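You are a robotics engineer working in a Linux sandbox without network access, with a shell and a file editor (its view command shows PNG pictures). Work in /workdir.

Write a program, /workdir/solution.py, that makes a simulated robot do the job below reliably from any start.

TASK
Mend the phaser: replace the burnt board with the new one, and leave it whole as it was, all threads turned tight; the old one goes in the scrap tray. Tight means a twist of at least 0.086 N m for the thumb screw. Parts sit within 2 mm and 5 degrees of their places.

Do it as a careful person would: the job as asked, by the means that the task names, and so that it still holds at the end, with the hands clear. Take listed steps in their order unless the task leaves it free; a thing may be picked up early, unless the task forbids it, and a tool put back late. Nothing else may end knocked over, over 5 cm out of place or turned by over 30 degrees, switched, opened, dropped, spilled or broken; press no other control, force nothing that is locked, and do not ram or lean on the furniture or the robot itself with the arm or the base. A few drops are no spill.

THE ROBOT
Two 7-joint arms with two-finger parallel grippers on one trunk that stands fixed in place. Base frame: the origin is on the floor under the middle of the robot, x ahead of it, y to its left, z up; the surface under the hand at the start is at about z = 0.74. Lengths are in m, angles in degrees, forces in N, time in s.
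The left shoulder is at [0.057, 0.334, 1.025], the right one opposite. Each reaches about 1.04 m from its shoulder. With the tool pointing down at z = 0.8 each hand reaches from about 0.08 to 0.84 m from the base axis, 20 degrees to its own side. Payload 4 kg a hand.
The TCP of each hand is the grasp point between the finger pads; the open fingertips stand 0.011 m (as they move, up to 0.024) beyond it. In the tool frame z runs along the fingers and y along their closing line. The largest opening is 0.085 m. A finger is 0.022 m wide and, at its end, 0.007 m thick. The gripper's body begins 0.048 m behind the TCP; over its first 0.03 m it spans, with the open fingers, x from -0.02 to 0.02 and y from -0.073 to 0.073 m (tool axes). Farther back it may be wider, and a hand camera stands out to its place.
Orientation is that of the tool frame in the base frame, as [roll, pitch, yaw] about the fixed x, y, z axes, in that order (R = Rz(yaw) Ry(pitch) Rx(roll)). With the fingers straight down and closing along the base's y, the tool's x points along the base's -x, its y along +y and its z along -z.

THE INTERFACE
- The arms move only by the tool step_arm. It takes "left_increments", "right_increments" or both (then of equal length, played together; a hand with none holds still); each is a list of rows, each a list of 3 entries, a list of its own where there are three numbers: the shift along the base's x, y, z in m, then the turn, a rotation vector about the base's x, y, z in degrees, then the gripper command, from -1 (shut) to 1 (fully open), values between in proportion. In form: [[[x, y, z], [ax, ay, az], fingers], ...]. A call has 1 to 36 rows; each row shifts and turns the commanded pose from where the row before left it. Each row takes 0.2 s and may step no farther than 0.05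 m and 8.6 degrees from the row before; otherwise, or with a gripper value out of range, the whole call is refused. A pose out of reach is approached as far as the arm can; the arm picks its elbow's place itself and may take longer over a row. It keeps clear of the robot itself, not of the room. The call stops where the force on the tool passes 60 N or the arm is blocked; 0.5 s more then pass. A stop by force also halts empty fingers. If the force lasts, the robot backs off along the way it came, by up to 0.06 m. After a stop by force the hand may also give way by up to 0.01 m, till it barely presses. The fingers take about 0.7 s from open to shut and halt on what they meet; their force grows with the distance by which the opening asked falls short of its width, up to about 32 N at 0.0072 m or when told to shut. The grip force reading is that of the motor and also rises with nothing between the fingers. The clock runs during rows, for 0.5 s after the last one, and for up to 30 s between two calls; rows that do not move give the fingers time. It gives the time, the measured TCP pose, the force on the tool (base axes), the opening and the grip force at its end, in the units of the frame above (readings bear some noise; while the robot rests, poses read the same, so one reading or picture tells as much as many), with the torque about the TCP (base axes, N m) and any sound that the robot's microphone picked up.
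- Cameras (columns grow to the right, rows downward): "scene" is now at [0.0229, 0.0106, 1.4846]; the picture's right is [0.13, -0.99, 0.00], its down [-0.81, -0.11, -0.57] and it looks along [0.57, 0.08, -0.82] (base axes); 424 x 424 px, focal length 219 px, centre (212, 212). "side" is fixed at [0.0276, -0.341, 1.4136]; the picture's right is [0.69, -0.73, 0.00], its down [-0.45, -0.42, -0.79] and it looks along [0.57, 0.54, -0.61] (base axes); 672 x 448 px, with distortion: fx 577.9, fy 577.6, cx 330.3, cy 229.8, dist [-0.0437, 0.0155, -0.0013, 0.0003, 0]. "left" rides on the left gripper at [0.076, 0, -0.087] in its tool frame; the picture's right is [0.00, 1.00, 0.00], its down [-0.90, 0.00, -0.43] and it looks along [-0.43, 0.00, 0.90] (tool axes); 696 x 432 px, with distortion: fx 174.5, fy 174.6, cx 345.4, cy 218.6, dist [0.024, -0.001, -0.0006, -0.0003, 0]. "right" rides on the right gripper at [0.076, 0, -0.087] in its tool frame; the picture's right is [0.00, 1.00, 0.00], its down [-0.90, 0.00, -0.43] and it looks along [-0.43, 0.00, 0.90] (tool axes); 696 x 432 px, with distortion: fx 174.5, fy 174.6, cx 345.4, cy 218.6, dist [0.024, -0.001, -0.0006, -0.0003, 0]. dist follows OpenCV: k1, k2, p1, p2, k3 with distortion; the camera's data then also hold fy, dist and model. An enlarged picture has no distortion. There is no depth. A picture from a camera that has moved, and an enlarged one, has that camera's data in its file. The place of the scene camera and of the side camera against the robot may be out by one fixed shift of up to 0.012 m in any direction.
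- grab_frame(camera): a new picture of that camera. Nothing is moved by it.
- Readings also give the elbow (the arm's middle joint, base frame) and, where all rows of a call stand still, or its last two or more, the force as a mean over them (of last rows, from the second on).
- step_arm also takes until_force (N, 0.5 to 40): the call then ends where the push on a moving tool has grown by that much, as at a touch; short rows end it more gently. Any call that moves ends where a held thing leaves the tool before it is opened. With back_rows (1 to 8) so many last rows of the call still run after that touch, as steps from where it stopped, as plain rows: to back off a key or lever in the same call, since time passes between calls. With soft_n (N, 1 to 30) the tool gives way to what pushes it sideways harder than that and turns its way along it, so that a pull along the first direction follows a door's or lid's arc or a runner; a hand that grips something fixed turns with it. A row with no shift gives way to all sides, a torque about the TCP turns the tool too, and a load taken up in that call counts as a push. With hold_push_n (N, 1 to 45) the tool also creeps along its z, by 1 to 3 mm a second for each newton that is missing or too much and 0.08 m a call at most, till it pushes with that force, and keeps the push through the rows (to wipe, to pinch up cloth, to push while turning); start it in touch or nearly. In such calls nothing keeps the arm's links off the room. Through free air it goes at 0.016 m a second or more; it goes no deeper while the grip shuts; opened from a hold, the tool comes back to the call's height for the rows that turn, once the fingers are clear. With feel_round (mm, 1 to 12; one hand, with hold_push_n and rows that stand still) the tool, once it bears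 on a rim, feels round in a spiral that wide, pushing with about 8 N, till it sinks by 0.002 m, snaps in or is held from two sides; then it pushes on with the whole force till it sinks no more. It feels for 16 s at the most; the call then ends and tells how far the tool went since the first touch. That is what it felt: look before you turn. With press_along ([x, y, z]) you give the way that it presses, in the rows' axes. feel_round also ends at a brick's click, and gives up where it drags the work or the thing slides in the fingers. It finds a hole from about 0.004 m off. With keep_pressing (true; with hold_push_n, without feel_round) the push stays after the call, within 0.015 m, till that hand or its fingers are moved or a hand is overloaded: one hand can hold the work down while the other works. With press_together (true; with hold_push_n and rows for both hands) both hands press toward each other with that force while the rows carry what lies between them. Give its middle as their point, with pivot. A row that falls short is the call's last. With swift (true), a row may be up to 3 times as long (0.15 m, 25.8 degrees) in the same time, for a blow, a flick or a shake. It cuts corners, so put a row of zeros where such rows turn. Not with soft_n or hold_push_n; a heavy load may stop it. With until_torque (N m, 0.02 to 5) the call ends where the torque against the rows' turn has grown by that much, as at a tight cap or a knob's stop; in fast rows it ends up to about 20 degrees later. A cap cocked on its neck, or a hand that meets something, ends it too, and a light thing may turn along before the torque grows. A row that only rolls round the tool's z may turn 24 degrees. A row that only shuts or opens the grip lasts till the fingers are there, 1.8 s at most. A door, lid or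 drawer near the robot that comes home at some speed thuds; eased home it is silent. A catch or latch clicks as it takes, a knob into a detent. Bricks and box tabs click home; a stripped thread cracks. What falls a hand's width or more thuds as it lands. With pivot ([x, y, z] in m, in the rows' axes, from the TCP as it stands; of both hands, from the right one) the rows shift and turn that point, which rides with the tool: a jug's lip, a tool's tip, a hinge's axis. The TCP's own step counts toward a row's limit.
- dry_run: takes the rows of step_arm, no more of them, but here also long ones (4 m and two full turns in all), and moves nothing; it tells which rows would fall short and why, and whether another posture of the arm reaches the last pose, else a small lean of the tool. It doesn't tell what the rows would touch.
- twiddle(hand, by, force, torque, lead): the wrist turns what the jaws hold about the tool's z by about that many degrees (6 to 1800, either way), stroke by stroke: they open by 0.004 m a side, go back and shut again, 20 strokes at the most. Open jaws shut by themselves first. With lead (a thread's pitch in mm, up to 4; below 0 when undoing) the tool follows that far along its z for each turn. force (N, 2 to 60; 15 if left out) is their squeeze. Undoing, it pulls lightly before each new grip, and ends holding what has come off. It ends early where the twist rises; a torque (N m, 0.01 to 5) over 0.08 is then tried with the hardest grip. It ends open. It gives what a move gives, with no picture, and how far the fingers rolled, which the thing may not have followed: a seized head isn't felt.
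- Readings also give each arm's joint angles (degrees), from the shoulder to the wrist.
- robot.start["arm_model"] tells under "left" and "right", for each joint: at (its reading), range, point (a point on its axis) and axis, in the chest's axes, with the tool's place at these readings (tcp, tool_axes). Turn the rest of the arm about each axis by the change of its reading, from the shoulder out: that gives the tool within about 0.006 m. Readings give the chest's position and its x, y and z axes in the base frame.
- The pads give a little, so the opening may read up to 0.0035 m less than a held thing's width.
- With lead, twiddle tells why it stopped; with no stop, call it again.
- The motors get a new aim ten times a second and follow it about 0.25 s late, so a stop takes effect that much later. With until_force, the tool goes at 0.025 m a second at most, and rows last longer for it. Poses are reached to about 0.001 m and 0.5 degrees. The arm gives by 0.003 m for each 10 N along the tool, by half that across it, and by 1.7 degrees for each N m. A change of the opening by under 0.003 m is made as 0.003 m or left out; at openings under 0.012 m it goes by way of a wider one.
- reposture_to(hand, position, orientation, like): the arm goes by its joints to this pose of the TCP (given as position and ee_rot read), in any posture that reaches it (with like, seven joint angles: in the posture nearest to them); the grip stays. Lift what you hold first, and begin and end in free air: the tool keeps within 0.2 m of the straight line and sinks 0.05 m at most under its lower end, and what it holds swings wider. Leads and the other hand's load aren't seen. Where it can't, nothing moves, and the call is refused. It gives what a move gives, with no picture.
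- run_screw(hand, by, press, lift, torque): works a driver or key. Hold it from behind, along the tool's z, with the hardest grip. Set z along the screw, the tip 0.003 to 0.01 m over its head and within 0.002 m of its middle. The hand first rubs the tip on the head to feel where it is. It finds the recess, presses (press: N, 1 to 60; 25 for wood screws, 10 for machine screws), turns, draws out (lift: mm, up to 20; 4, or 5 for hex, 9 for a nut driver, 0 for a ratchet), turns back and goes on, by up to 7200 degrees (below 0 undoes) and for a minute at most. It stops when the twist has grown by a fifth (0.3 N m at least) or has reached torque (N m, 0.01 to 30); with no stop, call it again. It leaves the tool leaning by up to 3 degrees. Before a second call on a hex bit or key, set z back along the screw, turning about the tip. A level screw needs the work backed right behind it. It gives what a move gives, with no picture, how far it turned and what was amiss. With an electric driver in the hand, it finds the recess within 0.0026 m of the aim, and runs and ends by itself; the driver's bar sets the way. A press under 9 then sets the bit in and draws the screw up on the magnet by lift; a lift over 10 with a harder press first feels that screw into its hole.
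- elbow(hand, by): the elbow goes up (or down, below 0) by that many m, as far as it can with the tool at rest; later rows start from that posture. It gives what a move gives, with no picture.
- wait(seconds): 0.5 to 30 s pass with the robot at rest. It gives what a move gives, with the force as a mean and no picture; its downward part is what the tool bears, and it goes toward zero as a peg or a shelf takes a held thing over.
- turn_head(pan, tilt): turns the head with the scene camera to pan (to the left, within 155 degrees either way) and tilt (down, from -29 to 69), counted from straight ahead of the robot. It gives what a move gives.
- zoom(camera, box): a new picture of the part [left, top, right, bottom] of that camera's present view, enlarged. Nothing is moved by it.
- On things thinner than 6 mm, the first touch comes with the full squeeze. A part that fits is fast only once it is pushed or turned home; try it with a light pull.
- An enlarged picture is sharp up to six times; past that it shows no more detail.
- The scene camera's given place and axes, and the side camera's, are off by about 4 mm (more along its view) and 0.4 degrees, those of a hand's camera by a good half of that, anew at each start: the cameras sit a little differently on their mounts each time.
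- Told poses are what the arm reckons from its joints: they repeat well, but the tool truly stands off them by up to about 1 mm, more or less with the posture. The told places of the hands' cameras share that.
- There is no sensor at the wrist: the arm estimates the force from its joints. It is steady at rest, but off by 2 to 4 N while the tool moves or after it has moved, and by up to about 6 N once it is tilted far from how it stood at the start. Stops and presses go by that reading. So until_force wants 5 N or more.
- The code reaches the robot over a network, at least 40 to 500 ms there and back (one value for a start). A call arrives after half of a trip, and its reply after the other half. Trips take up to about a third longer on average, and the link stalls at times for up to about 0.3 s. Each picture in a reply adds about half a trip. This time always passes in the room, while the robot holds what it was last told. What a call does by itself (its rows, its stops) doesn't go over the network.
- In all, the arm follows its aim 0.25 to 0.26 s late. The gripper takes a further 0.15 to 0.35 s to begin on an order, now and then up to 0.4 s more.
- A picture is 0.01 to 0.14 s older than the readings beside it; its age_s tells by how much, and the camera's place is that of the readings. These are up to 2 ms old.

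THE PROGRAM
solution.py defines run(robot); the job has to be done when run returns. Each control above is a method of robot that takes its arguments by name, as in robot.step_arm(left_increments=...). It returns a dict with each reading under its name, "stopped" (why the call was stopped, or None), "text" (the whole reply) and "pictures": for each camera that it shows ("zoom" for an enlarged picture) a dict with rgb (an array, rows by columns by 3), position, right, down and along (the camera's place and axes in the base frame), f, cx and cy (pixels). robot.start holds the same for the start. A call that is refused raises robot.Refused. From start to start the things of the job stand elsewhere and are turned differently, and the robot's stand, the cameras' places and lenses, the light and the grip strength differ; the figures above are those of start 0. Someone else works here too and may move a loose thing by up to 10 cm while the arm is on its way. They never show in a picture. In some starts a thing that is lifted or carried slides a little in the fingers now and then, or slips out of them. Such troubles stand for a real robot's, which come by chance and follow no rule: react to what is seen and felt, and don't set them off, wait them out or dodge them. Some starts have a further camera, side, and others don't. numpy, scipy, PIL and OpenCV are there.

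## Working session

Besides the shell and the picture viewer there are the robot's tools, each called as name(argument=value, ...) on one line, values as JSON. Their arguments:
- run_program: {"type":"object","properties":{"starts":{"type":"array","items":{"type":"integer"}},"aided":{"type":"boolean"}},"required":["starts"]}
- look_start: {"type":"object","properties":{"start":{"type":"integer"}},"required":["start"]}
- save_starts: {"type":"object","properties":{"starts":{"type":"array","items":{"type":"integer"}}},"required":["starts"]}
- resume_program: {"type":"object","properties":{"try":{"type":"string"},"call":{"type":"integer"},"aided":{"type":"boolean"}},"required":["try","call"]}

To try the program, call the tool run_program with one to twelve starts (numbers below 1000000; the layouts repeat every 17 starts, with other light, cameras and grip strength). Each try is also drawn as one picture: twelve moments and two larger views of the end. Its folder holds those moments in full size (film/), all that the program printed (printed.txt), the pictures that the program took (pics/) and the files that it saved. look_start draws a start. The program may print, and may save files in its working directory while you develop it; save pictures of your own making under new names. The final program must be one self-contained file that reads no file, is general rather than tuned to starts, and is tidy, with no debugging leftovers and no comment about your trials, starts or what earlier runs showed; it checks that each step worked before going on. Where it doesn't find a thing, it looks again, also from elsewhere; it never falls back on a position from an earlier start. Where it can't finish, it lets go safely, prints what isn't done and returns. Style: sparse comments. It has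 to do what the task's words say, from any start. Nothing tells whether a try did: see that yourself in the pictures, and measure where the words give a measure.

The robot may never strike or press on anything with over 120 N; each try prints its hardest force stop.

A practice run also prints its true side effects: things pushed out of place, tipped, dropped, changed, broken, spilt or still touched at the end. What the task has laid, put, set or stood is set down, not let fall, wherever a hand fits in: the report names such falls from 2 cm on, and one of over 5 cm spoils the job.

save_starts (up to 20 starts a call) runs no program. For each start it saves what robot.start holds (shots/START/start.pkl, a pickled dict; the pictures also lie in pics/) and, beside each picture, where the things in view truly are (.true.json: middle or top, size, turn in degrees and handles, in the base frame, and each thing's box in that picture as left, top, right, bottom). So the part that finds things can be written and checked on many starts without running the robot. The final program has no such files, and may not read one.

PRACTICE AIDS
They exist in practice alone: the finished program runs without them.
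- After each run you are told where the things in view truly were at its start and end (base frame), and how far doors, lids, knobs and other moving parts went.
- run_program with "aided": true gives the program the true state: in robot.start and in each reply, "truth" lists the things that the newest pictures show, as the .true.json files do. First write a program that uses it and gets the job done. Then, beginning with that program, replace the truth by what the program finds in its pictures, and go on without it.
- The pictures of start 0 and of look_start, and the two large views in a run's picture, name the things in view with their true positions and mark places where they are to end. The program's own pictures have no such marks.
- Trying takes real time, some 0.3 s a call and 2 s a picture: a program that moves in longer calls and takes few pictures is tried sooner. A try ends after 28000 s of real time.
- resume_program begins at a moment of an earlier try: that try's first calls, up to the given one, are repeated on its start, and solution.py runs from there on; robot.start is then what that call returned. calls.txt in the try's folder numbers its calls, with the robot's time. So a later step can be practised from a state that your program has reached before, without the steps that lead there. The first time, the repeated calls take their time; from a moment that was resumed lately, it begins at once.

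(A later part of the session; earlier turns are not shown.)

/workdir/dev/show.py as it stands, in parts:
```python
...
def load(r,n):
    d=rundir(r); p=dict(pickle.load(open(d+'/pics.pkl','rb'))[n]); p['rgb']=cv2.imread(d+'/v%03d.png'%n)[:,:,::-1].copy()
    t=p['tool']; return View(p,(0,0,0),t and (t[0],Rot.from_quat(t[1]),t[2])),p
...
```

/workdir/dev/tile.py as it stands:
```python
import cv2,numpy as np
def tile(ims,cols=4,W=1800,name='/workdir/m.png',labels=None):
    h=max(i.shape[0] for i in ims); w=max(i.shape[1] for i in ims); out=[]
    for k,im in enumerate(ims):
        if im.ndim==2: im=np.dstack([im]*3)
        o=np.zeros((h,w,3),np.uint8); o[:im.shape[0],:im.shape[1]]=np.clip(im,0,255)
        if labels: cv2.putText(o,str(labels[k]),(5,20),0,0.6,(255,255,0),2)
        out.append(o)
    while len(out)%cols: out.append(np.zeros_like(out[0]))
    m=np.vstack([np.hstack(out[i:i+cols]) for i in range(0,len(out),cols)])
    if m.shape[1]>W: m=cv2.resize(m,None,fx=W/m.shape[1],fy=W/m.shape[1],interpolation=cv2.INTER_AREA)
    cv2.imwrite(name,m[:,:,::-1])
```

```bash
cd /workdir && cat src/b_things.py
```

```text
# Heights are those of the pedal's rim, the plate's top, a board's top face and a screw head's underside.
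RIM = TABLE + 0.0675
PLATE_ON, PLATE_DOWN = RIM + 0.004, TABLE + 0.0062
BOARD_IN, BOARD_DOWN = RIM - 0.019, TABLE + 0.0085
BLOCK_TOP, TRAY_FLOOR = TABLE + 0.018, TABLE + 0.004
SCREW_AT, SOCKETS_AT, PLUG_AT, PARKED_AT = 0.0525, 0.014, 0.022, 0.022
HEAD_TOP, HEAD_MIDDLE, SHANK, THREAD, PITCH = 0.0135, 0.009, 0.009, 0.0045, 0.0007

PAD = rectangle(0.0337, 0.0435, 0.0085, corner=0.003)
PAD_ENDS = PAD[PAD[:, 3] == 0]
HOLE = circle(0.00255, 0, count=16)
LID = rectangle(0.058, 0.118, 0, corner=0.005, step=0.003)
LOOSE_LID = np.vstack([slab(0.058, 0.118, 0.004, corner=0.005, step=0.003), *pair(HOLE, SCREW_AT), PAD_ENDS])
CLOSED = np.vstack([LID[np.abs(LID[:, 0]) > 0.013], PAD_ENDS])
CASE = np.vstack([LID, rectangle(0.0529, 0.1129, 0, corner=0.003, step=0.003), *pair(circle(0.0019, 0, count=16), SCREW_AT)])
SOCKETS = np.vstack([rectangle(0.0205, 0.0049, -0.0208, corner=0.0008, y=SOCKETS_AT + PLUG_AT, step=0.001),
                     rectangle(0.0115, 0.0049, -0.0208, corner=0.0008, y=SOCKETS_AT - PLUG_AT, step=0.001)])
BOARD = rectangle(0.044, 0.058, 0, step=0.0015)
DRILLED = np.vstack([rectangle(0.044, 0.084, 0), rectangle(0.044, 0.084, -0.018, 1), *pair(HOLE, PARKED_AT)])


def spot_plates(plan):
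    found = []
    for pad in plan.blobs(plan.dark(0.05) & ~plan.orange, 0.006):
        if 0.034 < pad.long < 0.06 and 0.026 < pad.short < 0.052 and pad.fill > 0.7:
            ends = [min(plan.share(plan.orange, pad.xy + turned(pad.yaw + turn) @ [0, side * 0.038], 0, 0.008)
                        for side in (-1, 1)) for turn in (0, 90)]
            if max(ends) > 0.4:
                found.append(pad._replace(yaw=wrap(pad.yaw + 90 * np.argmax(ends), 180)))
    return found


def spot_pedals(plan):
    """Plates with the wooden jig round them rather than the white of a card."""
    return [pad for pad in spot_plates(plan) if plan.share(plan.wood, pad.xy, 0.04, 0.08) > 0.12
            and plan.share(~plan.wood & (plan.light > np.percentile(plan.light[plan.orange], 90)), pad.xy, 0.07, 0.1) < 0.4]


def spot_blocks(plan):
    return [b for b in plan.blobs(plan.wood, 0.004) if 0.076 < b.long < 0.098 and 0.03 < b.short < 0.068 and b.fill > 0.55]


def spot_trays(plan):
    """Red trays, placed by their near side, since the fingers may hide the far one."""
    return [b._replace(xy=b.xy + turned(b.yaw) @ [max(0.104 - b.short, 0) / 2, 0])
            for b in plan.blobs(plan.red, 0.004) if 0.1 < b.long < 0.16 and 0.055 < b.short < 0.14]


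def spot_new_boards(plan):
    return [cap for cap in plan.blobs(plan.red | plan.orange, 0.004) if 0.012 < cap.short and cap.long < 0.036
            and plan.share(plan.green, cap.xy, 0.013, 0.024) > 0.12]


def spot_burnt_boards(plan):
    """Rusty caps with a little green left near them."""
    rust = plan.seen & (np.abs(plan.warm - 0.33) < 0.16) & (np.abs(plan.yellow - 0.15) < 0.09) & (plan.warm > plan.yellow + 0.04)
    rust = cv2.medianBlur(rust.astype(np.uint8), int(0.003 / plan.cell) | 1)
    return [cap for cap in plan.blobs(rust, 0.005) if 0.011 < cap.short and cap.long < 0.032
            and plan.share(plan.green, cap.xy, 0.02, 0.036) > 0.01]


def spot_scrap(plan):
    """Boards with the tray's red all round them."""
    return [b for b in plan.blobs(plan.seen & ~plan.red, 0.004) if 0.05 < b.long < 0.07 and 0.036 < b.short < 0.058
            and plan.share(plan.red, b.xy, 0.03, 0.04) > 0.5]


def spot_plate_undersides(plan):
    """Orange frames round a panel of bare metal."""
    frames = plan.blobs(cv2.dilate(plan.orange.astype(np.uint8), None), 0)
    return [b for b in frames if 0.11 < b.long < 0.13 and 0.052 < b.short < 0.072
            and all(plan.share(plan.orange, b.xy + turned(b.yaw) @ [0, y], 0, 0.012) < 0.2 for y in (-0.03, 0, 0.03))]


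def spot_board_undersides(plan, colour):
    return [b for b in plan.blobs(colour, 0.003) if 0.05 < b.long < 0.068 and 0.04 < b.short < 0.056 and b.fill > 0.7
            and plan.share(colour, b.xy, 0, 0.01) > 0.8]


# grip and top: the heights of the fingertips and of the handle's top over the thing's own; hang: how far it reaches below that
Grasp = namedtuple('Grasp', 'opening width grip top hang radius')
BY_HEAD = Grasp(0.027, 0.0165, 0.002, HEAD_TOP, SHANK, 0.01)
BY_PAD = Grasp(0.06, 0.044, 0.002, 0.009, 0.0065, 0.066)
BY_CAP = Grasp(0.028, 0.018, 0.0035, 0.0155, 0.0085, 0.037)
EDGE_GRIP = 0.0075  # how far the fingertips reach past a thing that is held by its edges

# down: its height on the table; level: how far above that its spotted part lies; half: how much a close look takes in
Thing = namedtuple('Thing', 'name outline spot down level half grasp')
PEDAL = Thing('pedal', CLOSED, spot_plates, PLATE_ON, 0.007, 0.08, None)
BLOCK = Thing('screw block', DRILLED, spot_blocks, BLOCK_TOP, -0.004, 0.07, None)
TRAY = Thing('scrap tray', None, spot_trays, TRAY_FLOOR, 0.012, 0.2, None)
SCREW = Thing('thumb screw', None, None, BLOCK_TOP, 0.0, 0.04, BY_HEAD)
PLATE = Thing('back plate', LOOSE_LID, spot_plates, PLATE_DOWN, 0.007, 0.08, BY_PAD)
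NEW_BOARD = Thing('new board', BOARD, spot_new_boards, BOARD_DOWN, 0.01, 0.06, BY_CAP)
BURNT_BOARD = Thing('burnt board', BOARD, spot_burnt_boards, BOARD_DOWN, 0.012, 0.06, BY_CAP)
SCRAP = BURNT_BOARD._replace(spot=spot_scrap, down=TRAY_FLOOR + BY_CAP.hang, level=0.0)


def upturned(thing, thickness, width, spotter):
    """The same thing standing on its handle, to be taken by its long edges."""
    grasp = Grasp(width + 0.012, width, -EDGE_GRIP - thickness, 0.007, thickness + thing.grasp.top, thing.grasp.radius)
    return thing._replace(outline=None, spot=spotter, down=TABLE + grasp.hang, level=0.0, grasp=grasp)


SIDES = {thing.name: (thing, upturned(thing, *underside)) for thing, *underside in (
    (PLATE, 0.004, 0.058, spot_plate_undersides),
    (NEW_BOARD, 0.0016, 0.044, lambda plan: spot_board_undersides(plan, plan.green)),
    (BURNT_BOARD, 0.0016, 0.044, lambda plan: spot_board_undersides(plan, plan.olive)))}


def spot(view, thing, guess, within):
    """The rough pose of the thing that lies nearest to a guess, or None."""
    cell = max(0.0006, np.linalg.norm(guess.point() - view.position) / view.focal[0] * 0.7)
    found = thing.spot(Plan(view, guess.xy, within + 0.08, guess.z + thing.level, cell))
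    blob = min((b for b in found if apart(b.xy, guess.xy) < within), key=lambda b: apart(b.xy, guess.xy), default=None)
    return blob and Pose(blob.xy, guess.z, blob.yaw)


def triangulate(views, thing, guess):
    """The rough pose of a thing at the height where two views agree on it, or None."""
    pairs = [[spot(view, thing, guess._replace(z=z), 0.1) for view in views] for z in np.arange(TABLE + 0.001, RIM + 0.02, 0.004)]
    agreed = [(apart(a.xy, b.xy), a._replace(xy=(a.xy + b.xy) / 2)) for a, b in pairs if a and b and apart(a.xy, b.xy) < 0.012]
    return min(agreed, key=lambda pair: pair[0])[1] if agreed else None


def measure(view, thing, guess):
    """The exact pose of a thing in a close view, or None."""
    rough = spot(view, thing, guess, 0.04)
    if rough is None or thing.outline is None:
        return rough
    if thing.outline is BOARD:
        rough = max((align(view, BOARD, rough._replace(yaw=yaw), 0.004, 4, 0) for yaw in range(-90, 90, 9)), key=lambda r: r[1])[0]
    elif thing is BLOCK:
        rough = align(view, DRILLED, rough, 0.009, 4, 0)[0]
    pose, share = fit(view, thing.outline, rough, 0.003, 2, 0.003 * (thing.outline is not BOARD))
    return pose._replace(z=guess.z) if share > (0.4 if thing is PEDAL else 0.5) else None


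def long_end(view, board):
    """The board's pose with y toward the long one of its two white plug marks, or None if they can't be told apart."""
    def marked(pose):
        lines = [(side * x, PLUG_AT + y, 0, 1) for side in (-1, 1) for x in (0.008, 0.009, 0.01) for y in (-0.0021, 0.0021)]
        lines += [(side * x, end * PLUG_AT + y, 1, 0) for side in (-1, 1) for x, end in ((0.011, 1), (0.006, -1))
                  for y in (-0.001, 0, 0.001)]
        across = np.array([-0.001, 0.001, -0.0003, 0, 0.0003])
        red = view.sample(np.array([[pose.point(x + t * dx, y + t * dy) for t in across] for x, y, dx, dy in lines]))[..., 0]
        return np.clip(red[:, 2:].max(1) - red[:, :2].max(1), 0, 0.3).mean()

    flipped = board._replace(yaw=wrap(board.yaw + 180))
    lead = marked(board) - marked(flipped)
    return None if abs(lead) < 0.06 else board if lead > 0 else flipped


def measure_head(view, guess, within=0.004):
    """The pose of an upright screw, known by the flat disc inside its head's knurled ring, or None."""
    plan = Plan(view, guess.xy, within + 0.0084, guess.z + HEAD_TOP, 0.00015)
    slopes = np.gradient(blurred(plan.logs, 1), axis=(0, 1))
    rough = np.tanh(np.linalg.norm(np.concatenate(slopes, -1), axis=-1) / 0.04)
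    radius = np.hypot(*np.mgrid[-56:57, -56:57]) * plan.cell
    ring, inside, disc = (cv2.filter2D(rough, -1, mask / mask.sum())[56:-56, 56:-56]
                          for mask in (abs(radius - 0.0075) < 0.0004, abs(radius - 0.0065) < 0.0003, radius < 0.0068))
    score = ring - 0.7 * inside - 0.5 * disc
    best = np.unravel_index(score.argmax(), score.shape)
    return guess._replace(xy=plan.grid[56:, 56:][best][:2]) if score[best] > 0.35 else None


def measure_near(view, thing, guess):
    """The pose of a thing that should lie within a few millimetres of a guess, or None."""
    if thing is SCREW:
        # A screw slides along its length, which shows as a shift toward the camera.
        head, sight = measure_head(view, guess), view.position - guess.point(z=HEAD_TOP)
        if head is None:
            return None
        slide = sight * ((guess.xy - head.xy) @ sight[:2]) / (sight[:2] @ sight[:2])
        return Pose(head.xy + slide[:2], head.z + slide[2], head.yaw)
    if thing.outline is None:
        return guess
    pose, share = fit(view, thing.outline, guess, 0.004, 6, 0.002 * (thing is PLATE))
    return pose._replace(z=guess.z) if share > 0.35 else None


SKETCH_CELL, SKETCH_HALF = 0.0003, 66


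def grain(image):
    """The directions of an image's edges, as doubled angles so that light and dark may change places."""
    down, across = np.gradient(blurred(image, 1))
    return np.dstack([across ** 2 - down ** 2, 2 * across * down]) / (across ** 2 + down ** 2 + 0.0001)[..., None]


def screw_grain(yaw, tilt):
    """The grain of a sketch of a tilted screw from above. Round sketches count less, as much else is round."""
    sketch, rot = np.zeros((2 * SKETCH_HALF + 1,) * 2, np.float32), Rot.from_euler('yz', [tilt, yaw], degrees=True)
    shank, collar, knurl, top = (0.002, -SHANK, 0), (0.0045, 0, 0.004), (0.0084, 0.004, HEAD_TOP), (0.0074, HEAD_TOP)
    for shade, part in enumerate((shank, collar, knurl, top) if tilt < 90 else (knurl, collar, shank), 1):
        rings = np.array([rot.apply(circle(part[0], z - HEAD_MIDDLE, 24)[:, :3]) for z in part[1:]])
        pixels = np.round(rings[..., :2] / SKETCH_CELL + SKETCH_HALF).astype(np.int32)
        cv2.fillConvexPoly(sketch, cv2.convexHull(np.vstack(pixels)), 0.2 * shade)
        if part is knurl:
            cv2.polylines(sketch, pixels.transpose(1, 0, 2)[7:18].copy(), False, 0)
    sketch = grain(sketch) - blurred(grain(sketch), 12)
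    return sketch / np.linalg.norm(sketch) * {0: 0.6, 180: 0.78}.get(tilt, 1)


def measure_fallen(view, xy, other):
    """The best match for a fallen screw, but for the other one: its score, its head's middle (x toward the top) and its tilt."""
    sketches = {state: screw_grain(*state) for state in [(0, 0), (0, 180), *product(range(0, 360, 8), (63, 90, 110))]}
    found, sight = [], (other - view.position) / np.linalg.norm(other - view.position)
    inner = np.s_[SKETCH_HALF:-SKETCH_HALF, SKETCH_HALF:-SKETCH_HALF]
    for z in (TABLE + 0.009, BLOCK_TOP + 0.012, PLATE_ON + 0.011):
        plan = Plan(view, xy, 0.06, z, SKETCH_CELL)
        usable = plan.seen & (np.linalg.norm(np.cross(plan.grid - other, sight), axis=-1) > 0.011)
        seen, metal = grain(plan.light - blurred(plan.light, 2.8)) * usable[..., None], blurred(plan.warm, 8) < 0.16
        for (yaw, tilt), sketch in sketches.items():
            scores = cv2.matchTemplate(seen, sketch, cv2.TM_CCORR) * metal[inner]
            best = np.unravel_index(scores.argmax(), scores.shape)
            found.append((scores[best], Pose(plan.grid[inner][best][:2], z, yaw), tilt))
    return max(found, key=lambda match: match[0])


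def clear_grip(view, screw, tilt):
    """Where the fingers get round a fallen screw with the least in their way, across its head if they can."""
    plan, grips = Plan(view, screw.xy, 0.04, screw.z, 0.001), []
    for turn, shift in product(range(-90, 90, 10), (0, -0.007, 0.007)):
        lengthwise = abs(np.sin(np.radians(turn)) * np.sin(np.radians(tilt)))
        grip = screw.moved(-0.0065 * lengthwise)._replace(yaw=screw.yaw + turn).moved(shift)
        x, y = np.abs((plan.grid[..., :2] - grip.xy) @ turned(grip.yaw)).transpose(2, 0, 1)
        blocked = (plan.wood | plan.red | plan.orange)[(x < 0.013) & (y > 0.014) & (y < 0.026)].mean()
        grips.append((blocked + 0.02 * lengthwise + abs(shift), grip))
    return min(grips, key=lambda option: option[0])[1]
```

```bash
cd /workdir && cat src/b_see.py; cat dev/x_sdrop.py dev/sd.sh dev/trace.py
```

```text
def blurred(image, sigma):
    return cv2.GaussianBlur(image, (0, 0), sigma)


class View:
    """One picture with its camera."""

    def __init__(self, picture, shift=(0, 0, 0), tool=None):
        self.rgb = picture['rgb']
        self.position = np.array(picture['position'], float) + shift
        self.axes = np.array([picture['right'], picture['down'], picture['along']], float)
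        self.focal = np.array([picture['f'], picture.get('fy', picture['f'])], float)
        self.centre = np.array([picture['cx'], picture['cy']], float)
        self.dist = picture.get('dist')
        self.tool = tool
        self.logs = np.log(blurred(self.rgb.astype(np.float32), 0.8) + 12)
        tints = (self.logs - self.logs[..., 1:2])[::4, ::4].reshape(-1, 3)
        greys = tints[np.abs(tints).max(1) < 0.2]
        if len(greys) > 0.05 * len(tints):
            self.logs -= np.median(greys, axis=0)

    def project(self, points):
        local = (np.asarray(points) - self.position) @ self.axes.T
        xy = local[..., :2] / np.maximum(local[..., 2:], 1e-3)
        if self.dist is not None:
            r2 = np.minimum((xy ** 2).sum(-1, keepdims=True), 9)
            xy = xy * (1 + self.dist[0] * r2 + self.dist[1] * r2 ** 2)
        return xy * self.focal + self.centre

    def sample(self, points):
        """The logarithms of red, green and blue where a grid of points is seen."""
        pixels = (self.project(points) - 0.5).astype(np.float32)
        return cv2.remap(self.logs, pixels, None, cv2.INTER_LINEAR, borderMode=cv2.BORDER_REPLICATE)

    def shows(self, points):
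        """Which points lie in the picture and aren't behind the camera's own fingers."""
        pixels = self.project(points)
        seen = ((pixels > 2) & (pixels < np.array(self.rgb.shape[1::-1]) - 2)).all(-1)
        if self.tool:
            position, rot, width = self.tool
            eye, ray = rot.inv().apply(self.position - position), (points - self.position) @ rot.as_matrix()
            for back, low, high in ((0.012, 0.0255, 0.009), (0.014, 0.016, 0.021), (0.021, -0.012, 0.04)):
                for side in (-1, 1):
                    corners = np.array([[-back, side * (width / 2 - 0.001), -0.05], [back, side * (width / 2 + high), low]])
                    first, second = (corners[0] - eye) / (ray + 1e-9), (corners[1] - eye) / (ray + 1e-9)
                    seen &= np.minimum(first, second).max(-1) > np.minimum(np.maximum(first, second).min(-1), 1)
        return seen

    def box(self, point, half):
        """The part of the picture that shows this much to either side of a point."""
        height, width = self.rgb.shape[:2]
        u, v = self.project(point)
        across = half * self.focal[0] / ((point - self.position) @ self.axes[2])
        across = int(np.clip(across, width / 12, width / 2 - 1))
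        tall = int(round(across * height / width))
        u, v = int(np.clip(u, across, width - across)), int(np.clip(v, tall, height - tall))
        return [u - across, v - tall, u + across, v + tall]


Blob = namedtuple('Blob', 'xy long short yaw fill')


class Plan:
    """A view laid flat on a level plane, with its colours sorted."""

    def __init__(self, view, xy, half, z, cell):
        self.cell, self.origin = cell, np.asarray(xy)[:2] - half
        steps = np.arange(int(2 * half / cell) + 1) * cell
        self.grid = np.dstack([*np.meshgrid(self.origin[0] + steps, self.origin[1] + steps), np.full((len(steps),) * 2, z)])
        self.logs, self.seen = view.sample(self.grid), view.shows(self.grid)
        red, green, blue = self.logs.transpose(2, 0, 1)
        self.warm, self.yellow, self.light = red - green, green - blue, self.logs.max(-1)
        self.red = self.seen & (self.warm > 0.37) & (self.yellow < 0.3 * self.warm)
        self.orange = self.seen & (self.warm > 0.37) & ~self.red
        self.wood = self.seen & (self.warm > 0.1) & (self.warm < 0.37) & (self.yellow > 0.2)
        self.green = self.seen & (self.warm < -0.17) & (self.yellow > 0.12)
        self.olive = self.seen & (np.abs(self.warm) < 0.12) & (self.yellow > 0.17)

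    def dark(self, size, by=0.5):
        """Patches narrower than a size that are darker than what lies round them."""
        kernel = np.ones((int(size / self.cell) | 1,) * 2, np.uint8)
        return self.seen & (cv2.morphologyEx(self.light, cv2.MORPH_BLACKHAT, kernel) > by)

    def blobs(self, mask, tidy=0.002):
        size = max(1, int(round(tidy / self.cell))) | 1
        mask = cv2.morphologyEx(mask.astype(np.uint8), cv2.MORPH_OPEN, np.ones((size, size), np.uint8))
        found = []
        for outline in cv2.findContours(mask, cv2.RETR_LIST, cv2.CHAIN_APPROX_SIMPLE)[0]:
            area = -cv2.contourArea(outline, True)
            if area > 3:
                middle, (a, b), angle = cv2.minAreaRect(outline)
                found.append(Blob(self.origin + np.array(middle) * self.cell, (max(a, b) + 1) * self.cell,
                                  (min(a, b) + 1) * self.cell, wrap(angle + 90 * (a > b), 180), area / (a * b)))
        return found

    def share(self, mask, xy, inner, outer):
        """How much of a ring round a point lies in a mask."""
        distance = np.linalg.norm(self.grid[..., :2] - xy, axis=-1)
        ring = self.seen & (distance >= inner) & (distance <= outer)
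        return mask[ring].mean() if ring.any() else 0.0


# An outline is a table of edge points: x, y, z, the outward normal's x and y, and a flag:
# 1 if the edge only shows when it faces the camera, -1 if only when it faces away.
def rectangle(width, length, z, facing=0, corner=0.0015, y=0.0, step=0.002):
    points = []
    for side in (-1, 1):
        points += [[side * width / 2, y + t, z, side, 0, facing] for t in np.arange(corner - length / 2, length / 2 - corner + 1e-6, step)]
        points += [[t, y + side * length / 2, z, 0, side, facing] for t in np.arange(corner - width / 2, width / 2 - corner + 1e-6, step)]
    return np.array(points)


def slab(width, length, thickness, **shape):
    """The silhouette of a flat thing: its far edges at the top, its near ones at the bottom."""
    return np.vstack([rectangle(width, length, 0, -1, **shape), rectangle(width, length, -thickness, 1, **shape)])


def circle(radius, z, count=32):
    angle = np.arange(count) * 2 * np.pi / count
    return np.array([[radius * c, radius * s, z, c, s, 0] for c, s in zip(np.cos(angle), np.sin(angle))])


def pair(outline, y):
    return [outline + [0, side * y, 0, 0, 0, 0] for side in (-1, 1)]


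def placed(outline, pose):
    turn = turned(pose.yaw)
    points = np.c_[outline[:, :2] @ turn.T + pose.xy, outline[:, 2] + pose.z]
    return points, np.c_[outline[:, 3:5] @ turn.T, np.zeros(len(outline))]


def edges(view, outline, pose, span):
    """The usable points of an outline, offsets across it, and the contrast at each offset."""
    points, normals = placed(outline, pose)
    usable = view.shows(points) & (outline[:, 5] * ((view.position - points) * normals).sum(1) >= 0)
    if usable.sum() < 8:
        return None
    points, normals = points[usable], normals[usable]
    step = 0.5 * np.median(np.linalg.norm(points - view.position, axis=1)) / view.focal[0]
    offsets = np.arange(-int(span / step) - 4, int(span / step) + 5) * step
    grid = points[:, None] + offsets[:, None] * normals[:, None]
    along = 3 * step * np.cross(normals, UP)[:, None]
    logs = sum(view.sample(grid + k * along) for k in (-1, 0, 1)) / 3
    return usable, offsets[3:-3], np.linalg.norm(logs[:, 6:] - logs[:, :-6], axis=-1)


def align(view, outline, pose, span, swing, rise):
    """The pose near a guess at which an outline meets the most contrast, and that contrast."""
    sight = view.position - pose.point()
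    found = edges(view, outline, pose, span + (np.radians(swing) + rise / sight[2]) * np.abs(outline[:, :2]).max())
    if found is None:
        return pose, 0.0
    usable, offsets, contrast = found
    contrast = cv2.blur(np.tanh(contrast / 0.4), (3, 1))
    points, normals = placed(outline[usable], pose)
    arms = points - pose.point()
    effects = np.c_[normals[:, :2], np.radians(np.cross(arms, normals)[:, 2]), (arms * normals).sum(1) / sight[2]]
    shifts, swings = 2 * max(round(span / 0.0005), 8) + 1, 2 * int(np.radians(swing) * np.abs(outline[:, :2]).max() / 0.0005) + 3
    ranges = [np.linspace(-limit, limit, count if limit else 1)
              for limit, count in ((span, shifts), (span, shifts), (swing, swings), (rise, 9))]
    tries = np.array(np.meshgrid(*ranges)).reshape(4, -1).T
    index = np.clip(np.round((tries @ effects.T - offsets[0]) / (offsets[1] - offsets[0])).astype(int), 0, len(offsets) - 1)
    scores = contrast[np.arange(len(points)), index].sum(1)
    x, y, turn, up = tries[scores.argmax()]
    return Pose(pose.xy + [x, y] + up * sight[:2] / sight[2], pose.z + up, pose.yaw + turn), scores.max()


def edge_points(view, outline, pose, span):
    """The points of an outline that show an edge close by, the rays to those edges, and how many were usable."""
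    found = edges(view, outline, pose, span)
    if found is None:
        return outline[:0], np.zeros((0, 3)), len(outline)
    usable, offsets, contrast = found
    index = (contrast * (1 - 0.5 * (offsets / span) ** 2)).argmax(1).clip(1, len(offsets) - 2)
    before, peak, after = (contrast[np.arange(len(index)), index + k] for k in (-1, 0, 1))
    sharp = (peak > 0.07) & (peak >= before) & (peak >= after)
    offset = offsets[index] + (offsets[1] - offsets[0]) * (after - before) / (2 * np.maximum(2 * peak - before - after, 1e-6))
    points, normals = placed(outline[usable], pose)
    return outline[usable][sharp], (points + offset[:, None] * normals - view.position)[sharp], usable.sum()


def misses(points, rays, eye, pose):
    """How far outside an outline's points the rays pass."""
    spots, normals = placed(points, pose)
    return ((eye + rays * ((spots[:, 2] - eye[2]) / rays[:, 2])[:, None] - spots) * normals).sum(1)


def fit(view, outline, pose, span=0.0024, swing=2.0, rise=0.0):
    """Fit an outline to a view. Gives the pose and the share of the outline that was seen in its place."""
    pose = align(view, outline, pose, span, swing, rise)[0]
    for window in (0.0012, 0.0007, 0.0005):
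        points, rays, count = edge_points(view, outline, pose, window)
        if len(points) < 8:
            return pose, 0.0

        def varied(v):
            return Pose(pose.xy + v[:2] / 1000, pose.z + bool(rise) * v[2] / 1000, pose.yaw + bool(swing) * v[3])

        result = least_squares(lambda v: np.r_[1000 * misses(points, rays, view.position, varied(v)), 0.05 * v],
                               np.zeros(4), loss='cauchy', f_scale=0.2)
        pose = varied(result.x)
    return pose, (np.abs(result.fun[:-4]) < 0.35).sum() / count


def camera_error(views, outline, poses, z):
    """How far a hand's camera sits off its told place, in tool axes, from a rolled and an unrolled view of one thing.
    The arm's told height varies with the roll, so only the unrolled view is tied to the thing's height."""
    found = [edge_points(view, outline, pose, 0.0006) for view, pose in zip(views, poses)]
    xy, yaw = np.mean([pose.xy for pose in poses], axis=0), poses[0].yaw

    def residuals(v):
        return 1000 * np.concatenate([
            misses(points, rays, view.position + view.tool[1].apply(v[:3] / 1000), Pose(xy + v[3:5] / 1000, height, yaw + turn))
            for view, (points, rays, _), height, turn in zip(views, found, (z + v[5] / 1000, z), v[6:])])

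    rough = least_squares(residuals, np.zeros(8))
    return least_squares(residuals, rough.x, loss='cauchy', f_scale=0.2).x[:3] / 1000
# deliberate screw drops: each time a screw is picked from the block, it is dropped somewhere along its way
import random
_start = Job.start_screw
def start_screw(self, hand, side):
    if not SDROPS: return _start(self, hand, side)
    t, dx = SDROPS.pop(0)
    seat = self.pedal.moved(0, side * SCREW_AT)._replace(z=PLATE_ON, yaw=0); lean = hand.lean_for(seat.point(z=0.023))
    hole = self.locate(hand, BLOCK).moved(0, side * PARKED_AT)._replace(yaw=0)
    screw = self.see_head(hand, hole, lean)
    if not screw or not self.pick(hand, SCREW, screw, 0, lean): return None
    self.parked.remove(side)
    xy = hole.xy * (1 - t) + seat.xy * t + [dx, 0]
    self.carry(hand, Pose(xy, PLATE_ON + 0.025 if t > 0.3 else BLOCK_TOP + 0.04, 0), 0.0)
    lost = Lost(SCREW, hand.carried()); say('DROP', t, dx)
    hand.grip(0.03); hand.move(hand.aim + 0.01 * UP); hand.grip(0)
    raise lost
Job.start_screw = start_screw
def steps(job):
    S = _steps2(job)
    def test(side):
        if not SDROPS: return True
        job.start_screw(job.screw_hand(side), side)
    return [s for s in S if s[1] < 2] + [('t', 2, 't', test, -1)]
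_steps2 = Job.steps; Job.steps = steps
_mf = measure_fallen
def measure_fallen(view, xy, o):
    r = _mf(view, xy, o); say('fallen', brief(view), brief(r))
    PICS[view.n]['fits'].append((np.vstack([circle(0.0084, 0), rectangle(0.001, 0.004, 0, corner=0) + [-0.016, 0, 0, 0, 0, 0]]), tuple(r[1]), tuple(r[1]), 1))
    return r
#!/bin/bash
# sd.sh RUN : digest of screw drop tests
python - "$1" <<'PY'
import sys,glob,re
for d in sorted(glob.glob('/workdir/runs/%s*'%sys.argv[1])):
    print('##',d[14:]); last=''
    L=open(d+'/log.txt').read().split('\n'); k=next((i for i,l in enumerate(L) if 'DROP' in l),0)
    for l in L[k:]:
        b=re.sub(r'^ *\d+ #\d+ +','',l)
        if b.startswith('T v'): last=[s for s in b.split('; ') if 'thumb' in s and ' 813 ' not in s]; continue
        if re.match('DROP|retrieve_screw|lay_screw|raise_screw|park_screw|insert|over goal|LOST|.*Stuck|.*Error|Trace',b) or 'out of reach' in b or re.match('head.*<.*from',b): print(l[:150])
        if re.match('fallen',b): print(l[:110],last)
PY


# ---- development tracing
import pickle, functools, traceback, sys
np.set_printoptions(precision=1, suppress=True, linewidth=250)
LOG = open('log.txt', 'w'); DEPTH = [0]; STATE = dict(clock=0, truth=[], n=0, calls=0); PICS = []
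def say(*a):
    print('%5.0f #%d' % (STATE['clock'], STATE['calls']), ' ' * DEPTH[0], *a, file=LOG, flush=True)
def brief(x):
    if isinstance(x, Pose): return '<%.1f %.1f %.1f y%.1f>' % (*x.xy * 1000, x.z * 1000, x.yaw)
    if isinstance(x, Hand): return x.side[0].upper()
    if isinstance(x, Thing): return x.name
    if isinstance(x, View): return 'v%s' % getattr(x, 'n', '?')
    if isinstance(x, (Grasp, Job)): return ''
    if isinstance(x, np.ndarray): return '' if x.ndim > 1 else '[' + ' '.join('%.4f' % v for v in x) + ']'
    if isinstance(x, (tuple, list)): return '(' + ' '.join(brief(v) for v in x[:6]) + ')'
    if isinstance(x, float): return '%.4g' % x
    if callable(x): return getattr(x, '__name__', '')
    return str(x)
def tr():
    return '; '.join('%s %s y%.0f t%.0f' % (t['name'].split()[0], ' '.join('%.0f' % (c * 1000) for c in t['centre']), t['yaw'] + 90, t.get('tilt', 0)) for t in STATE['truth']
        if 'centre' in t and t['name'] in ('back plate', 'new board', 'burnt board', 'thumb screw', 'phaser pedal', 'screw block'))
class Spy:
    def __init__(s, robot): s.r = robot; s.Refused = robot.Refused; s.start = robot.start
    def __getattr__(s, name):
        def call(**k):
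            r = getattr(s.r, name)(**k); STATE['calls'] += 1
            STATE['clock'] = r.get('clock', STATE['clock'])
            if r.get('pictures') and 'truth' in r: STATE['truth'] = r['truth']['things'] if isinstance(r['truth'], dict) else r['truth']
            if name == 'zoom' and STATE['calls'] < 10: say('zoom keys', list(r))
            opts = {a: b for a, b in k.items() if 'increments' not in a}
            if name in ('twiddle', 'reposture_to') or (name == 'step_arm' and (opts or r.get('stopped') or 'heard' in r['text'] or 'reach' in r['text'])):
                side = k.get('hand') or ('left' if 'left_increments' in k else 'right')
                std = ('clock', 'left_', 'right_', 'chest', 'head pan', 'right joints', 'left joints')
                extra = ' | '.join(l[:60] if 'changed by as much' in l else l[:330] for l in r['text'].split('\n') if not l.startswith(std))
                say('*', side[0], opts, np.array(r[side + '_position']) * 1000 - [0, 0, 24], r[side + '_ee_rot'], 'F', r[side + '_wrist_force'], 'w', r[side + '_width'], extra)
            return r
        return call
def traced(f, name, quiet=False):
    @functools.wraps(f)
    def g(*a, **k):
        if not quiet: say(name, *[brief(x) for x in a])
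        DEPTH[0] += 1
        try: r = f(*a, **k)
        except Lost as e: say('LOST in', name, brief(e.args)); raise
        finally: DEPTH[0] -= 1
        if quiet: say(name, *[brief(x) for x in a], '->', brief(r))
        elif r is not None: say('->', brief(r))
        return r
    return g
for _n, _f in list(vars(Job).items()):
    if callable(_f) and _n not in ('__init__', 'other', 'park', 'travel', 'hover', 'nearer', 'steps', 'screw_hand', 'seat', 'berth', 'plate_hand', 'board_grips', 'overview', 'patiently', 'release', 'carry'): setattr(Job, _n, traced(_f, _n))
_fit = fit
def fit(view, outline, pose, *a, **k):
    p, q = _fit(view, outline, pose, *a, **k)
    say('fit', brief(view), len(outline), brief(p), 'q%.2f' % q, 'from', brief(pose))
    if hasattr(view, 'n'): PICS[view.n]['fits'].append((outline, tuple(pose), tuple(p), q))
    return p, q
_mh = measure_head
def measure_head(view, guess, *a):
    p = _mh(view, guess, *a); say('head', brief(view), brief(p), 'from', brief(guess))
    if p and hasattr(view, 'n'): PICS[view.n]['fits'].append((circle(0.0074, HEAD_TOP), tuple(guess), tuple(p), 1))
    return p
_spot, _tri = spot, triangulate
def triangulate(*a):
    global spot
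    t, spot = spot, _spot
    try: r = _tri(*a)
    finally: spot = t
    say('triangulate', brief(a), '->', brief(r)); return r
spot = traced(spot, 'spot', True); camera_error = traced(camera_error, 'camera_error', True)
def keep(v):
    v.n = len(PICS); cv2.imwrite('v%03d.png' % v.n, v.rgb[:, :, ::-1])
    PICS.append(dict(position=v.position, right=v.axes[0], down=v.axes[1], along=v.axes[2], f=v.focal[0], fy=v.focal[1], cx=v.centre[0], cy=v.centre[1], dist=v.dist,
        tool=v.tool and (v.tool[0], v.tool[1].as_quat(), v.tool[2]), truth=STATE['truth'], fits=[]))
    if STATE['truth']: say('   T v%d' % v.n, tr())
    return v
_look, _over, _settle = Hand.look, Job.overview, Hand.settle
Hand.look = lambda s, *a, **k: keep(_look(s, *a, **k))
Job.overview = lambda s, *a, **k: keep(_over(s, *a, **k))
def settle(s, p):
    _settle(s, p); say('settled', (s.pos - p) * 1000, 'lean', s.lean, 'yaw %.1f' % s.yaw, 'J', [round(x) for x in s.reply[s.side + '_joint angles']])
Hand.settle = settle
_move = Hand.move
def move(s, *a, **k):
    _move(s, *a, **k)
    if k.get('step') == 0.001: say('pressed', s.pos * 1000, 'aim', s.aim * 1000, 'F', s.reply[s.side + '_wrist_force'])
Hand.move = move
_press = Hand.press
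def press(s, *a, **k):
    p0, a0, n = s.pos.copy(), s.aim.copy(), STATE['calls']; _press(s, *a, **k)
    say('press', s.side[0], a[0], 'n', STATE['calls'] - n, 'dpos', (s.pos - p0) * 1000, 'daim', (s.aim - a0) * 1000, 'F', s.force)
Hand.press = press
_untwist = Hand.untwist
def untwist(s):
    j = [round(x) for x in s.reply[s.side + '_joint angles']]; _untwist(s); k = [round(x) for x in s.reply[s.side + '_joint angles']]
    if STATE.get(s.side) != k: say('home', s.side[0], j, *(['UNTWISTED', k] if k != j else []))
    STATE[s.side] = k
Hand.untwist = untwist
_touch = Hand.touch
def touch(s, z, *a):
    r = _touch(s, z, *a)
    if sys._getframe(1).f_code.co_name == 'insert': say('over goal', s.held.thing.name[:4], '%.1f' % ((s.pos[2] - z - 0.008) * 1000))
    return r
Hand.touch = touch
_probe = Job.probe
def probe(s, h, *a):
    r = _probe(s, h, *a); say('PROBED %.1f' % (r * 1000), h.side[0], 'z %.1f' % (a[0][2] * 1000), 'lean', h.lean, [round(x) for x in h.reply[h.side + '_joint angles']]); return r
Job.probe = probe
SAVED = {}
def snapshot(job):
    return dict(job={k: v for k, v in vars(job).items() if k not in ('robot', 'hands', 'left', 'right', 'parked')},
        hands=[{k: v for k, v in vars(h).items() if k not in ('robot', 'wide', 'reply')} for h in job.hands])
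def plain(x):
    if isinstance(x, Held): return ('raw', None)
    if isinstance(x, Pose): return ('Pose', [x.xy.tolist(), float(x.z), float(x.yaw)])
    if isinstance(x, Rot): return ('Rot', x.as_quat().tolist())
    if isinstance(x, np.ndarray): return ('arr', x.tolist())
    if isinstance(x, dict): return ('dict', [(k, plain(v)) for k, v in x.items()])
    if isinstance(x, (tuple, list)): return (type(x).__name__ if type(x) in (tuple, list) else 'tuple', [plain(v) for v in x])
    if isinstance(x, (np.floating, np.integer, np.bool_)): return ('raw', x.item())
    return ('raw', x if x is None or isinstance(x, (int, float, str, bool)) else None)
def unplain(p):
    k, v = p
    return {'Pose': lambda: Pose(np.array(v[0]), v[1], v[2]), 'Rot': lambda: Rot.from_quat(v), 'arr': lambda: np.array(v), 'dict': lambda: {a: unplain(b) for a, b in v},
        'tuple': lambda: tuple(map(unplain, v)), 'list': lambda: list(map(unplain, v)), 'raw': lambda: v}[k]()
_steps = Job.steps
RESUME = None; STOP = None
def steps(job):
    S = _steps(job)
    if RESUME:
        st = unplain(RESUME['state']); vars(job).update(st['job']); STATE['calls'] += RESUME['calls']
        for h, d in zip(job.hands, st['hands']): vars(h).update(d)
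        job.parked = {2: {-1}, 8: {-1}}.get(RESUME['step'], {-1, 1} if RESUME['step'] > 2 else set())
    return [(s[0], i, *s) for i, s in enumerate(S) if not (RESUME and i < RESUME['step']) and not (STOP is not None and i >= STOP)]
Job.steps = steps
_pat = Job.patiently
def patiently(job, *a):
    if isinstance(a[0], int):
        SAVED[a[0]] = dict(step=a[0], calls=STATE['calls'], state=plain(snapshot(job))); STATE['step'] = a[0]; say('=== STEP', a[0], a[1]); a = a[2:]
    try: return _pat(job, *a)
    except Exception: say(traceback.format_exc().split('\n')[-2]); raise
Job.patiently = patiently
_run = run
def run(robot):
    try: _run(Spy(robot)); print('ran through at %.0f s' % STATE['clock'])
    except Exception as e:
        say(traceback.format_exc()); print('EXC', repr(e)[:200])
    finally:
        pickle.dump(PICS, open('pics.pkl', 'wb')); pickle.dump(SAVED, open('saved.pkl', 'wb'))
```

```bash
cd /workdir && ls runs | tail -8; ls runs/079*/ | head -60; cat dev/show.py; python - <<'E'
import json,glob
f=sorted(glob.glob('/workdir/shots/8/*.true.json')+glob.glob('/workdir/shots/8/pics/*.true.json'))
print(f[:3])
if f:
    d=json.load(open(f[0])); 
    for t in (d['things'] if isinstance(d,dict) else d): print(t)
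E
```

```text
075_start56
075_start64
075_start8
076_start12
076_start8
077_start8
078_start8
079_start8
calls.txt
film
film.png
log.txt
pics
pics.pkl
printed.txt
saved.pkl
solution.py
v000.png
v001.png
v002.png
v003.png
v004.png
v005.png
v006.png
v007.png
v008.png
v009.png
v010.png
v011.png
v012.png
v013.png
v014.png
v015.png
v016.png
v017.png
v018.png
v019.png
v020.png
v021.png
v022.png
v023.png
v024.png
v025.png
v026.png
v027.png
v028.png
v029.png
v030.png
v031.png
v032.png
v033.png
v034.png
v035.png
v036.png
v037.png
v038.png
v039.png
v040.png
v041.png
v042.png
v043.png
v044.png
v045.png
v046.png
v047.png
v048.png
v049.png
v050.png
# show.py RUN n n n ... : views with their fits
import sys,pickle,glob; sys.path.insert(0,'/workdir/dev')
from tile import *
for f in ('a_head','b_see','b_things'): exec(open(f'/workdir/src/{f}.py').read())
np.set_printoptions(precision=2,suppress=True,linewidth=200)
def rundir(r): return glob.glob('/workdir/runs/'+r)[0] if glob.glob('/workdir/runs/'+r) else glob.glob('/workdir/runs/'+r+'*')[0]
def load(r,n):
    d=rundir(r); p=dict(pickle.load(open(d+'/pics.pkl','rb'))[n]); p['rgb']=cv2.imread(d+'/v%03d.png'%n)[:,:,::-1].copy()
    t=p['tool']; return View(p,(0,0,0),t and (t[0],Rot.from_quat(t[1]),t[2])),p
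def draw(v,outline,pose,im=None,col=(0,255,255)):
    im=v.rgb.copy() if im is None else im
    pts,_=placed(outline,pose); ok=v.shows(pts)
    for (u,w),k in zip(v.project(pts)-0.5,ok): cv2.circle(im,(int(u*16),int(w*16)),16,col if k else (255,0,255),-1,cv2.LINE_AA,4)
    return im
def sheet(ims,cols=2,w=640,out='/workdir/m.png'):
    ims=[cv2.resize(i,(w,int(w*i.shape[0]/i.shape[1])),interpolation=cv2.INTER_AREA) for i in ims]; h=max(i.shape[0] for i in ims)
    rows=(len(ims)+cols-1)//cols; S=np.zeros((rows*h,cols*w,3),np.uint8)
    for k,i in enumerate(ims): S[k//cols*h:k//cols*h+i.shape[0],k%cols*w:k%cols*w+w]=i
    cv2.imwrite(out,S[:,:,::-1])
if __name__=='__main__':
    ims=[]; r=None; cols=2
    for a in sys.argv[1:]:
        if a.startswith('c'): cols=int(a[1:]); continue
        if '_' in a: r=a; continue
        v,p=load(r,int(a)); im=v.rgb.copy()
        for o,g,f,q in p['fits']: draw(v,o,Pose(*f),im)
        cv2.putText(im,'%s v%s'%(r,a),(5,20),0,0.6,(255,255,0),2); ims.append(im)
    sheet(ims,cols,1280//cols)
['/workdir/shots/8/pics/000_left.true.json', '/workdir/shots/8/pics/000_right.true.json', '/workdir/shots/8/pics/000_scene.true.json']
{'name': 'back plate', 'centre': [0.55, -0.11, 0.813], 'size': [0.118, 0.058, 0.016], 'yaw': -90.0, 'tilt': 0, 'foot_top_z': [0.805, 0.821], 'box': [244, 249, 303, 271]}
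{'name': 'new board', 'centre': [0.425, -0.056, 0.752], 'size': [0.058, 0.044, 0.024], 'yaw': 94.0, 'tilt': 0, 'foot_top_z': [0.74, 0.764], 'box': [284, 187, 314, 208]}
{'name': 'thumb screw', 'centre': [0.55, -0.057, 0.813], 'size': [0.017, 0.017, 0.023], 'yaw': -90.0, 'tilt': 0, 'foot_top_z': [0.802, 0.825], 'box': [293, 259, 302, 268]}
{'name': 'thumb screw', 'centre': [0.55, -0.162, 0.813], 'size': [0.017, 0.017, 0.023], 'yaw': -90.0, 'tilt': 0, 'foot_top_z': [0.802, 0.825], 'box': [244, 259, 253, 268]}
{'name': 'scrap', 'top': [0.612, -0.293, 0.744], 'size': [0.119, 0.099], 'yaw': -90.0}
{'name': 'screw block', 'centre': [0.505, -0.28, 0.749], 'size': [0.084, 0.044, 0.018], 'yaw': -90.0, 'tilt': 0, 'foot_top_z': [0.74, 0.758], 'box': [185, 219, 232, 239]}
{'name': 'pole piece', 'centre': [0.532, -0.396, 0.759], 'size': [0.01, 0.01, 0.023], 'yaw': -90.0, 'tilt': 0, 'foot_top_z': [0.748, 0.771], 'box': [153, 238, 164, 246]}
{'name': 'pole piece', 'centre': [0.568, -0.396, 0.759], 'size': [0.01, 0.01, 0.023], 'yaw': -90.0, 'tilt': 0, 'foot_top_z': [0.748, 0.771], 'box': [161, 251, 171, 258]}
{'name': 'pole piece', 'centre': [0.532, -0.428, 0.759], 'size': [0.01, 0.01, 0.023], 'yaw': -90.0, 'tilt': 0, 'foot_top_z': [0.748, 0.771], 'box': [139, 239, 150, 246]}
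{'name': 'phaser pedal', 'centre': [0.55, -0.11, 0.783], 'size': [0.118, 0.058, 0.049], 'yaw': -90.0, 'tilt': 0, 'foot_top_z': [0.759, 0.808], 'box': [247, 243, 305, 268]}
{'name': 'pole piece', 'centre': [0.568, -0.428, 0.759], 'size': [0.01, 0.01, 0.023], 'yaw': -90.0, 'tilt': 0, 'foot_top_z': [0.748, 0.771], 'box': [146, 251, 157, 258]}
{'name': 'scrap tray', 'centre': [0.612, -0.293, 0.751], 'size': [0.125, 0.105, 0.022], 'yaw': -90.0, 'tilt': 0, 'foot_top_z': [0.74, 0.762], 'box': [183, 247, 246, 283]}
{'name': 'pole piece', 'centre': [0.532, -0.46, 0.759], 'size': [0.01, 0.01, 0.023], 'yaw': -90.0, 'tilt': 0, 'foot_top_z': [0.748, 0.771], 'box': [124, 239, 136, 246]}
{'name': 'pole block', 'centre': [0.55, -0.444, 0.748], 'size': [0.128, 0.068, 0.016], 'yaw': -90.0, 'tilt': 0, 'foot_top_z': [0.74, 0.756], 'box': [108, 231, 182, 259]}
{'name': 'pole piece', 'centre': [0.568, -0.46, 0.759], 'size': [0.01, 0.01, 0.023], 'yaw': -90.0, 'tilt': 0, 'foot_top_z': [0.748, 0.771], 'box': [132, 251, 143, 259]}
{'name': 'pole piece', 'centre': [0.532, -0.492, 0.759], 'size': [0.01, 0.01, 0.023], 'yaw': -90.0, 'tilt': 0, 'foot_top_z': [0.748, 0.771], 'box': [109, 239, 122, 246]}
```

```bash
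cd /workdir && dev/sd.sh 079 | tail -40 | cut -c1-220
```

```text
  380 #216    fallen v28 (15.191704 <512.2 -287.5 770.0 y0.0> 0) ['thumb 513 -287 769 y75 t0']
  384 #218    fallen v29 (14.874189 <512.2 -287.8 770.0 y0.0> 0) ['thumb 513 -287 769 y75 t0']
  384 #218   lay_screw  R <512.2 -287.8 770.0 y-90.0> <512.2 -287.8 770.0 y0.0> 0 <399.6 -187.7 749.0 y-90.0>
  412 #233    fallen v30 (14.089998 <399.3 -186.8 749.0 y0.0> 0) ['thumb 400 -187 752 y75 t0']
  417 #235    fallen v31 (15.207552 <399.6 -186.8 749.0 y0.0> 0) ['thumb 400 -187 752 y75 t0']
  417 #235   raise_screw  R <399.6 -186.8 749.0 y0.0> 0
  433 #244   park_screw  R -1
  435 #247     head v33 <504.1 -303.6 802.9 y0.0> from <503.8 -303.2 802.9 y0.0>
  435 #247    insert  R <503.7 -302.5 758.0 y0.0> 0.009 0.0045
  442 #251     over goal thum -0.7
  452 #260   head v35 <503.6 -302.4 758.0 y0.0> from <503.9 -302.4 758.0 y0.0>
  456 #264   head v36 <503.4 -302.5 758.0 y0.0> from <503.6 -302.4 758.0 y0.0>
  465 #271  DROP 0.8 0
  468 #274  retrieve_screw  -1
  488 #296    fallen v44 (11.969057 <572.7 -188.4 770.0 y0.0> 180) ['thumb 574 -188 763 y-73 t180']
  493 #298    fallen v45 (13.516962 <573.0 -188.4 770.0 y0.0> 180) ['thumb 574 -188 763 y-73 t180']
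  493 #298   lay_screw  R <577.5 -193.7 770.0 y-50.0> <573.0 -188.4 770.0 y0.0> 180 <399.6 -187.7 749.0 y-90.0>
  511 #309    fallen v46 (14.521498 <573.3 -188.4 770.0 y0.0> 180) ['thumb 574 -188 763 y-73 t180']
  516 #311    fallen v47 (15.032313 <573.3 -188.4 770.0 y0.0> 180) ['thumb 574 -188 763 y-73 t180']
  516 #311   lay_screw  R <577.8 -193.7 770.0 y-50.0> <573.3 -188.4 770.0 y0.0> 180 <399.6 -187.7 749.0 y-90.0>
  536 #324    fallen v48 (14.925121 <573.3 -188.7 770.0 y0.0> 180) ['thumb 574 -188 763 y-73 t180']
  541 #326    fallen v49 (14.541243 <573.0 -188.7 770.0 y0.0> 180) ['thumb 574 -188 763 y-73 t180']
  541 #326   lay_screw  R <577.5 -194.0 770.0 y-50.0> <573.0 -188.7 770.0 y0.0> 180 <399.6 -187.7 749.0 y-90.0>
  559 #337    fallen v50 (14.222369 <573.3 -188.7 770.0 y0.0> 180) ['thumb 574 -188 763 y-73 t180']
  564 #339    fallen v51 (14.645628 <573.3 -188.7 770.0 y0.0> 180) ['thumb 574 -188 763 y-73 t180']
  564 #339   lay_screw  R <577.8 -194.0 770.0 y-50.0> <573.3 -188.7 770.0 y0.0> 180 <399.6 -187.7 749.0 y-90.0>
  584 #352    fallen v52 (14.738203 <573.3 -188.7 770.0 y0.0> 180) ['thumb 574 -188 763 y-73 t180']
  589 #354    fallen v53 (15.5758705 <573.3 -188.7 770.0 y0.0> 180) ['thumb 574 -188 763 y-73 t180']
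  589 #354   lay_screw  R <577.8 -194.0 770.0 y-50.0> <573.3 -188.7 770.0 y0.0> 180 <399.6 -187.7 749.0 y-90.0>
  607 #365    fallen v54 (14.157549 <573.3 -188.7 770.0 y0.0> 180) ['thumb 574 -188 763 y-73 t180']
  612 #367    fallen v55 (14.511888 <573.3 -188.4 770.0 y0.0> 180) ['thumb 574 -188 763 y-73 t180']
  612 #367   lay_screw  R <577.8 -193.7 770.0 y-50.0> <573.3 -188.4 770.0 y0.0> 180 <399.6 -187.7 749.0 y-90.0>
  630 #378    fallen v56 (14.001345 <573.3 -188.7 770.0 y0.0> 180) ['thumb 574 -188 763 y-73 t180']
  635 #380    fallen v57 (14.22029 <573.0 -188.7 770.0 y0.0> 180) ['thumb 574 -188 763 y-73 t180']
  635 #380   lay_screw  R <577.5 -194.0 770.0 y-50.0> <573.0 -188.7 770.0 y0.0> 180 <399.6 -187.7 749.0 y-90.0>
  655 #393    fallen v58 (14.486929 <573.3 -188.4 770.0 y0.0> 180) ['thumb 574 -188 763 y-73 t180']
  659 #395    fallen v59 (15.016444 <573.3 -188.4 770.0 y0.0> 180) ['thumb 574 -188 763 y-73 t180']
  659 #395   lay_screw  R <577.8 -193.7 770.0 y-50.0> <573.3 -188.4 770.0 y0.0> 180 <399.6 -187.7 749.0 y-90.0>
  676 #404  <run_path>.Stuck: a dropped thumb screw can't be picked up
  676 #404  <run_path>.Stuck: a dropped thumb screw can't be picked up
```

```bash
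cd /workdir && python dev/show.py 079_start8 47 44
```

```text
(no output)
```

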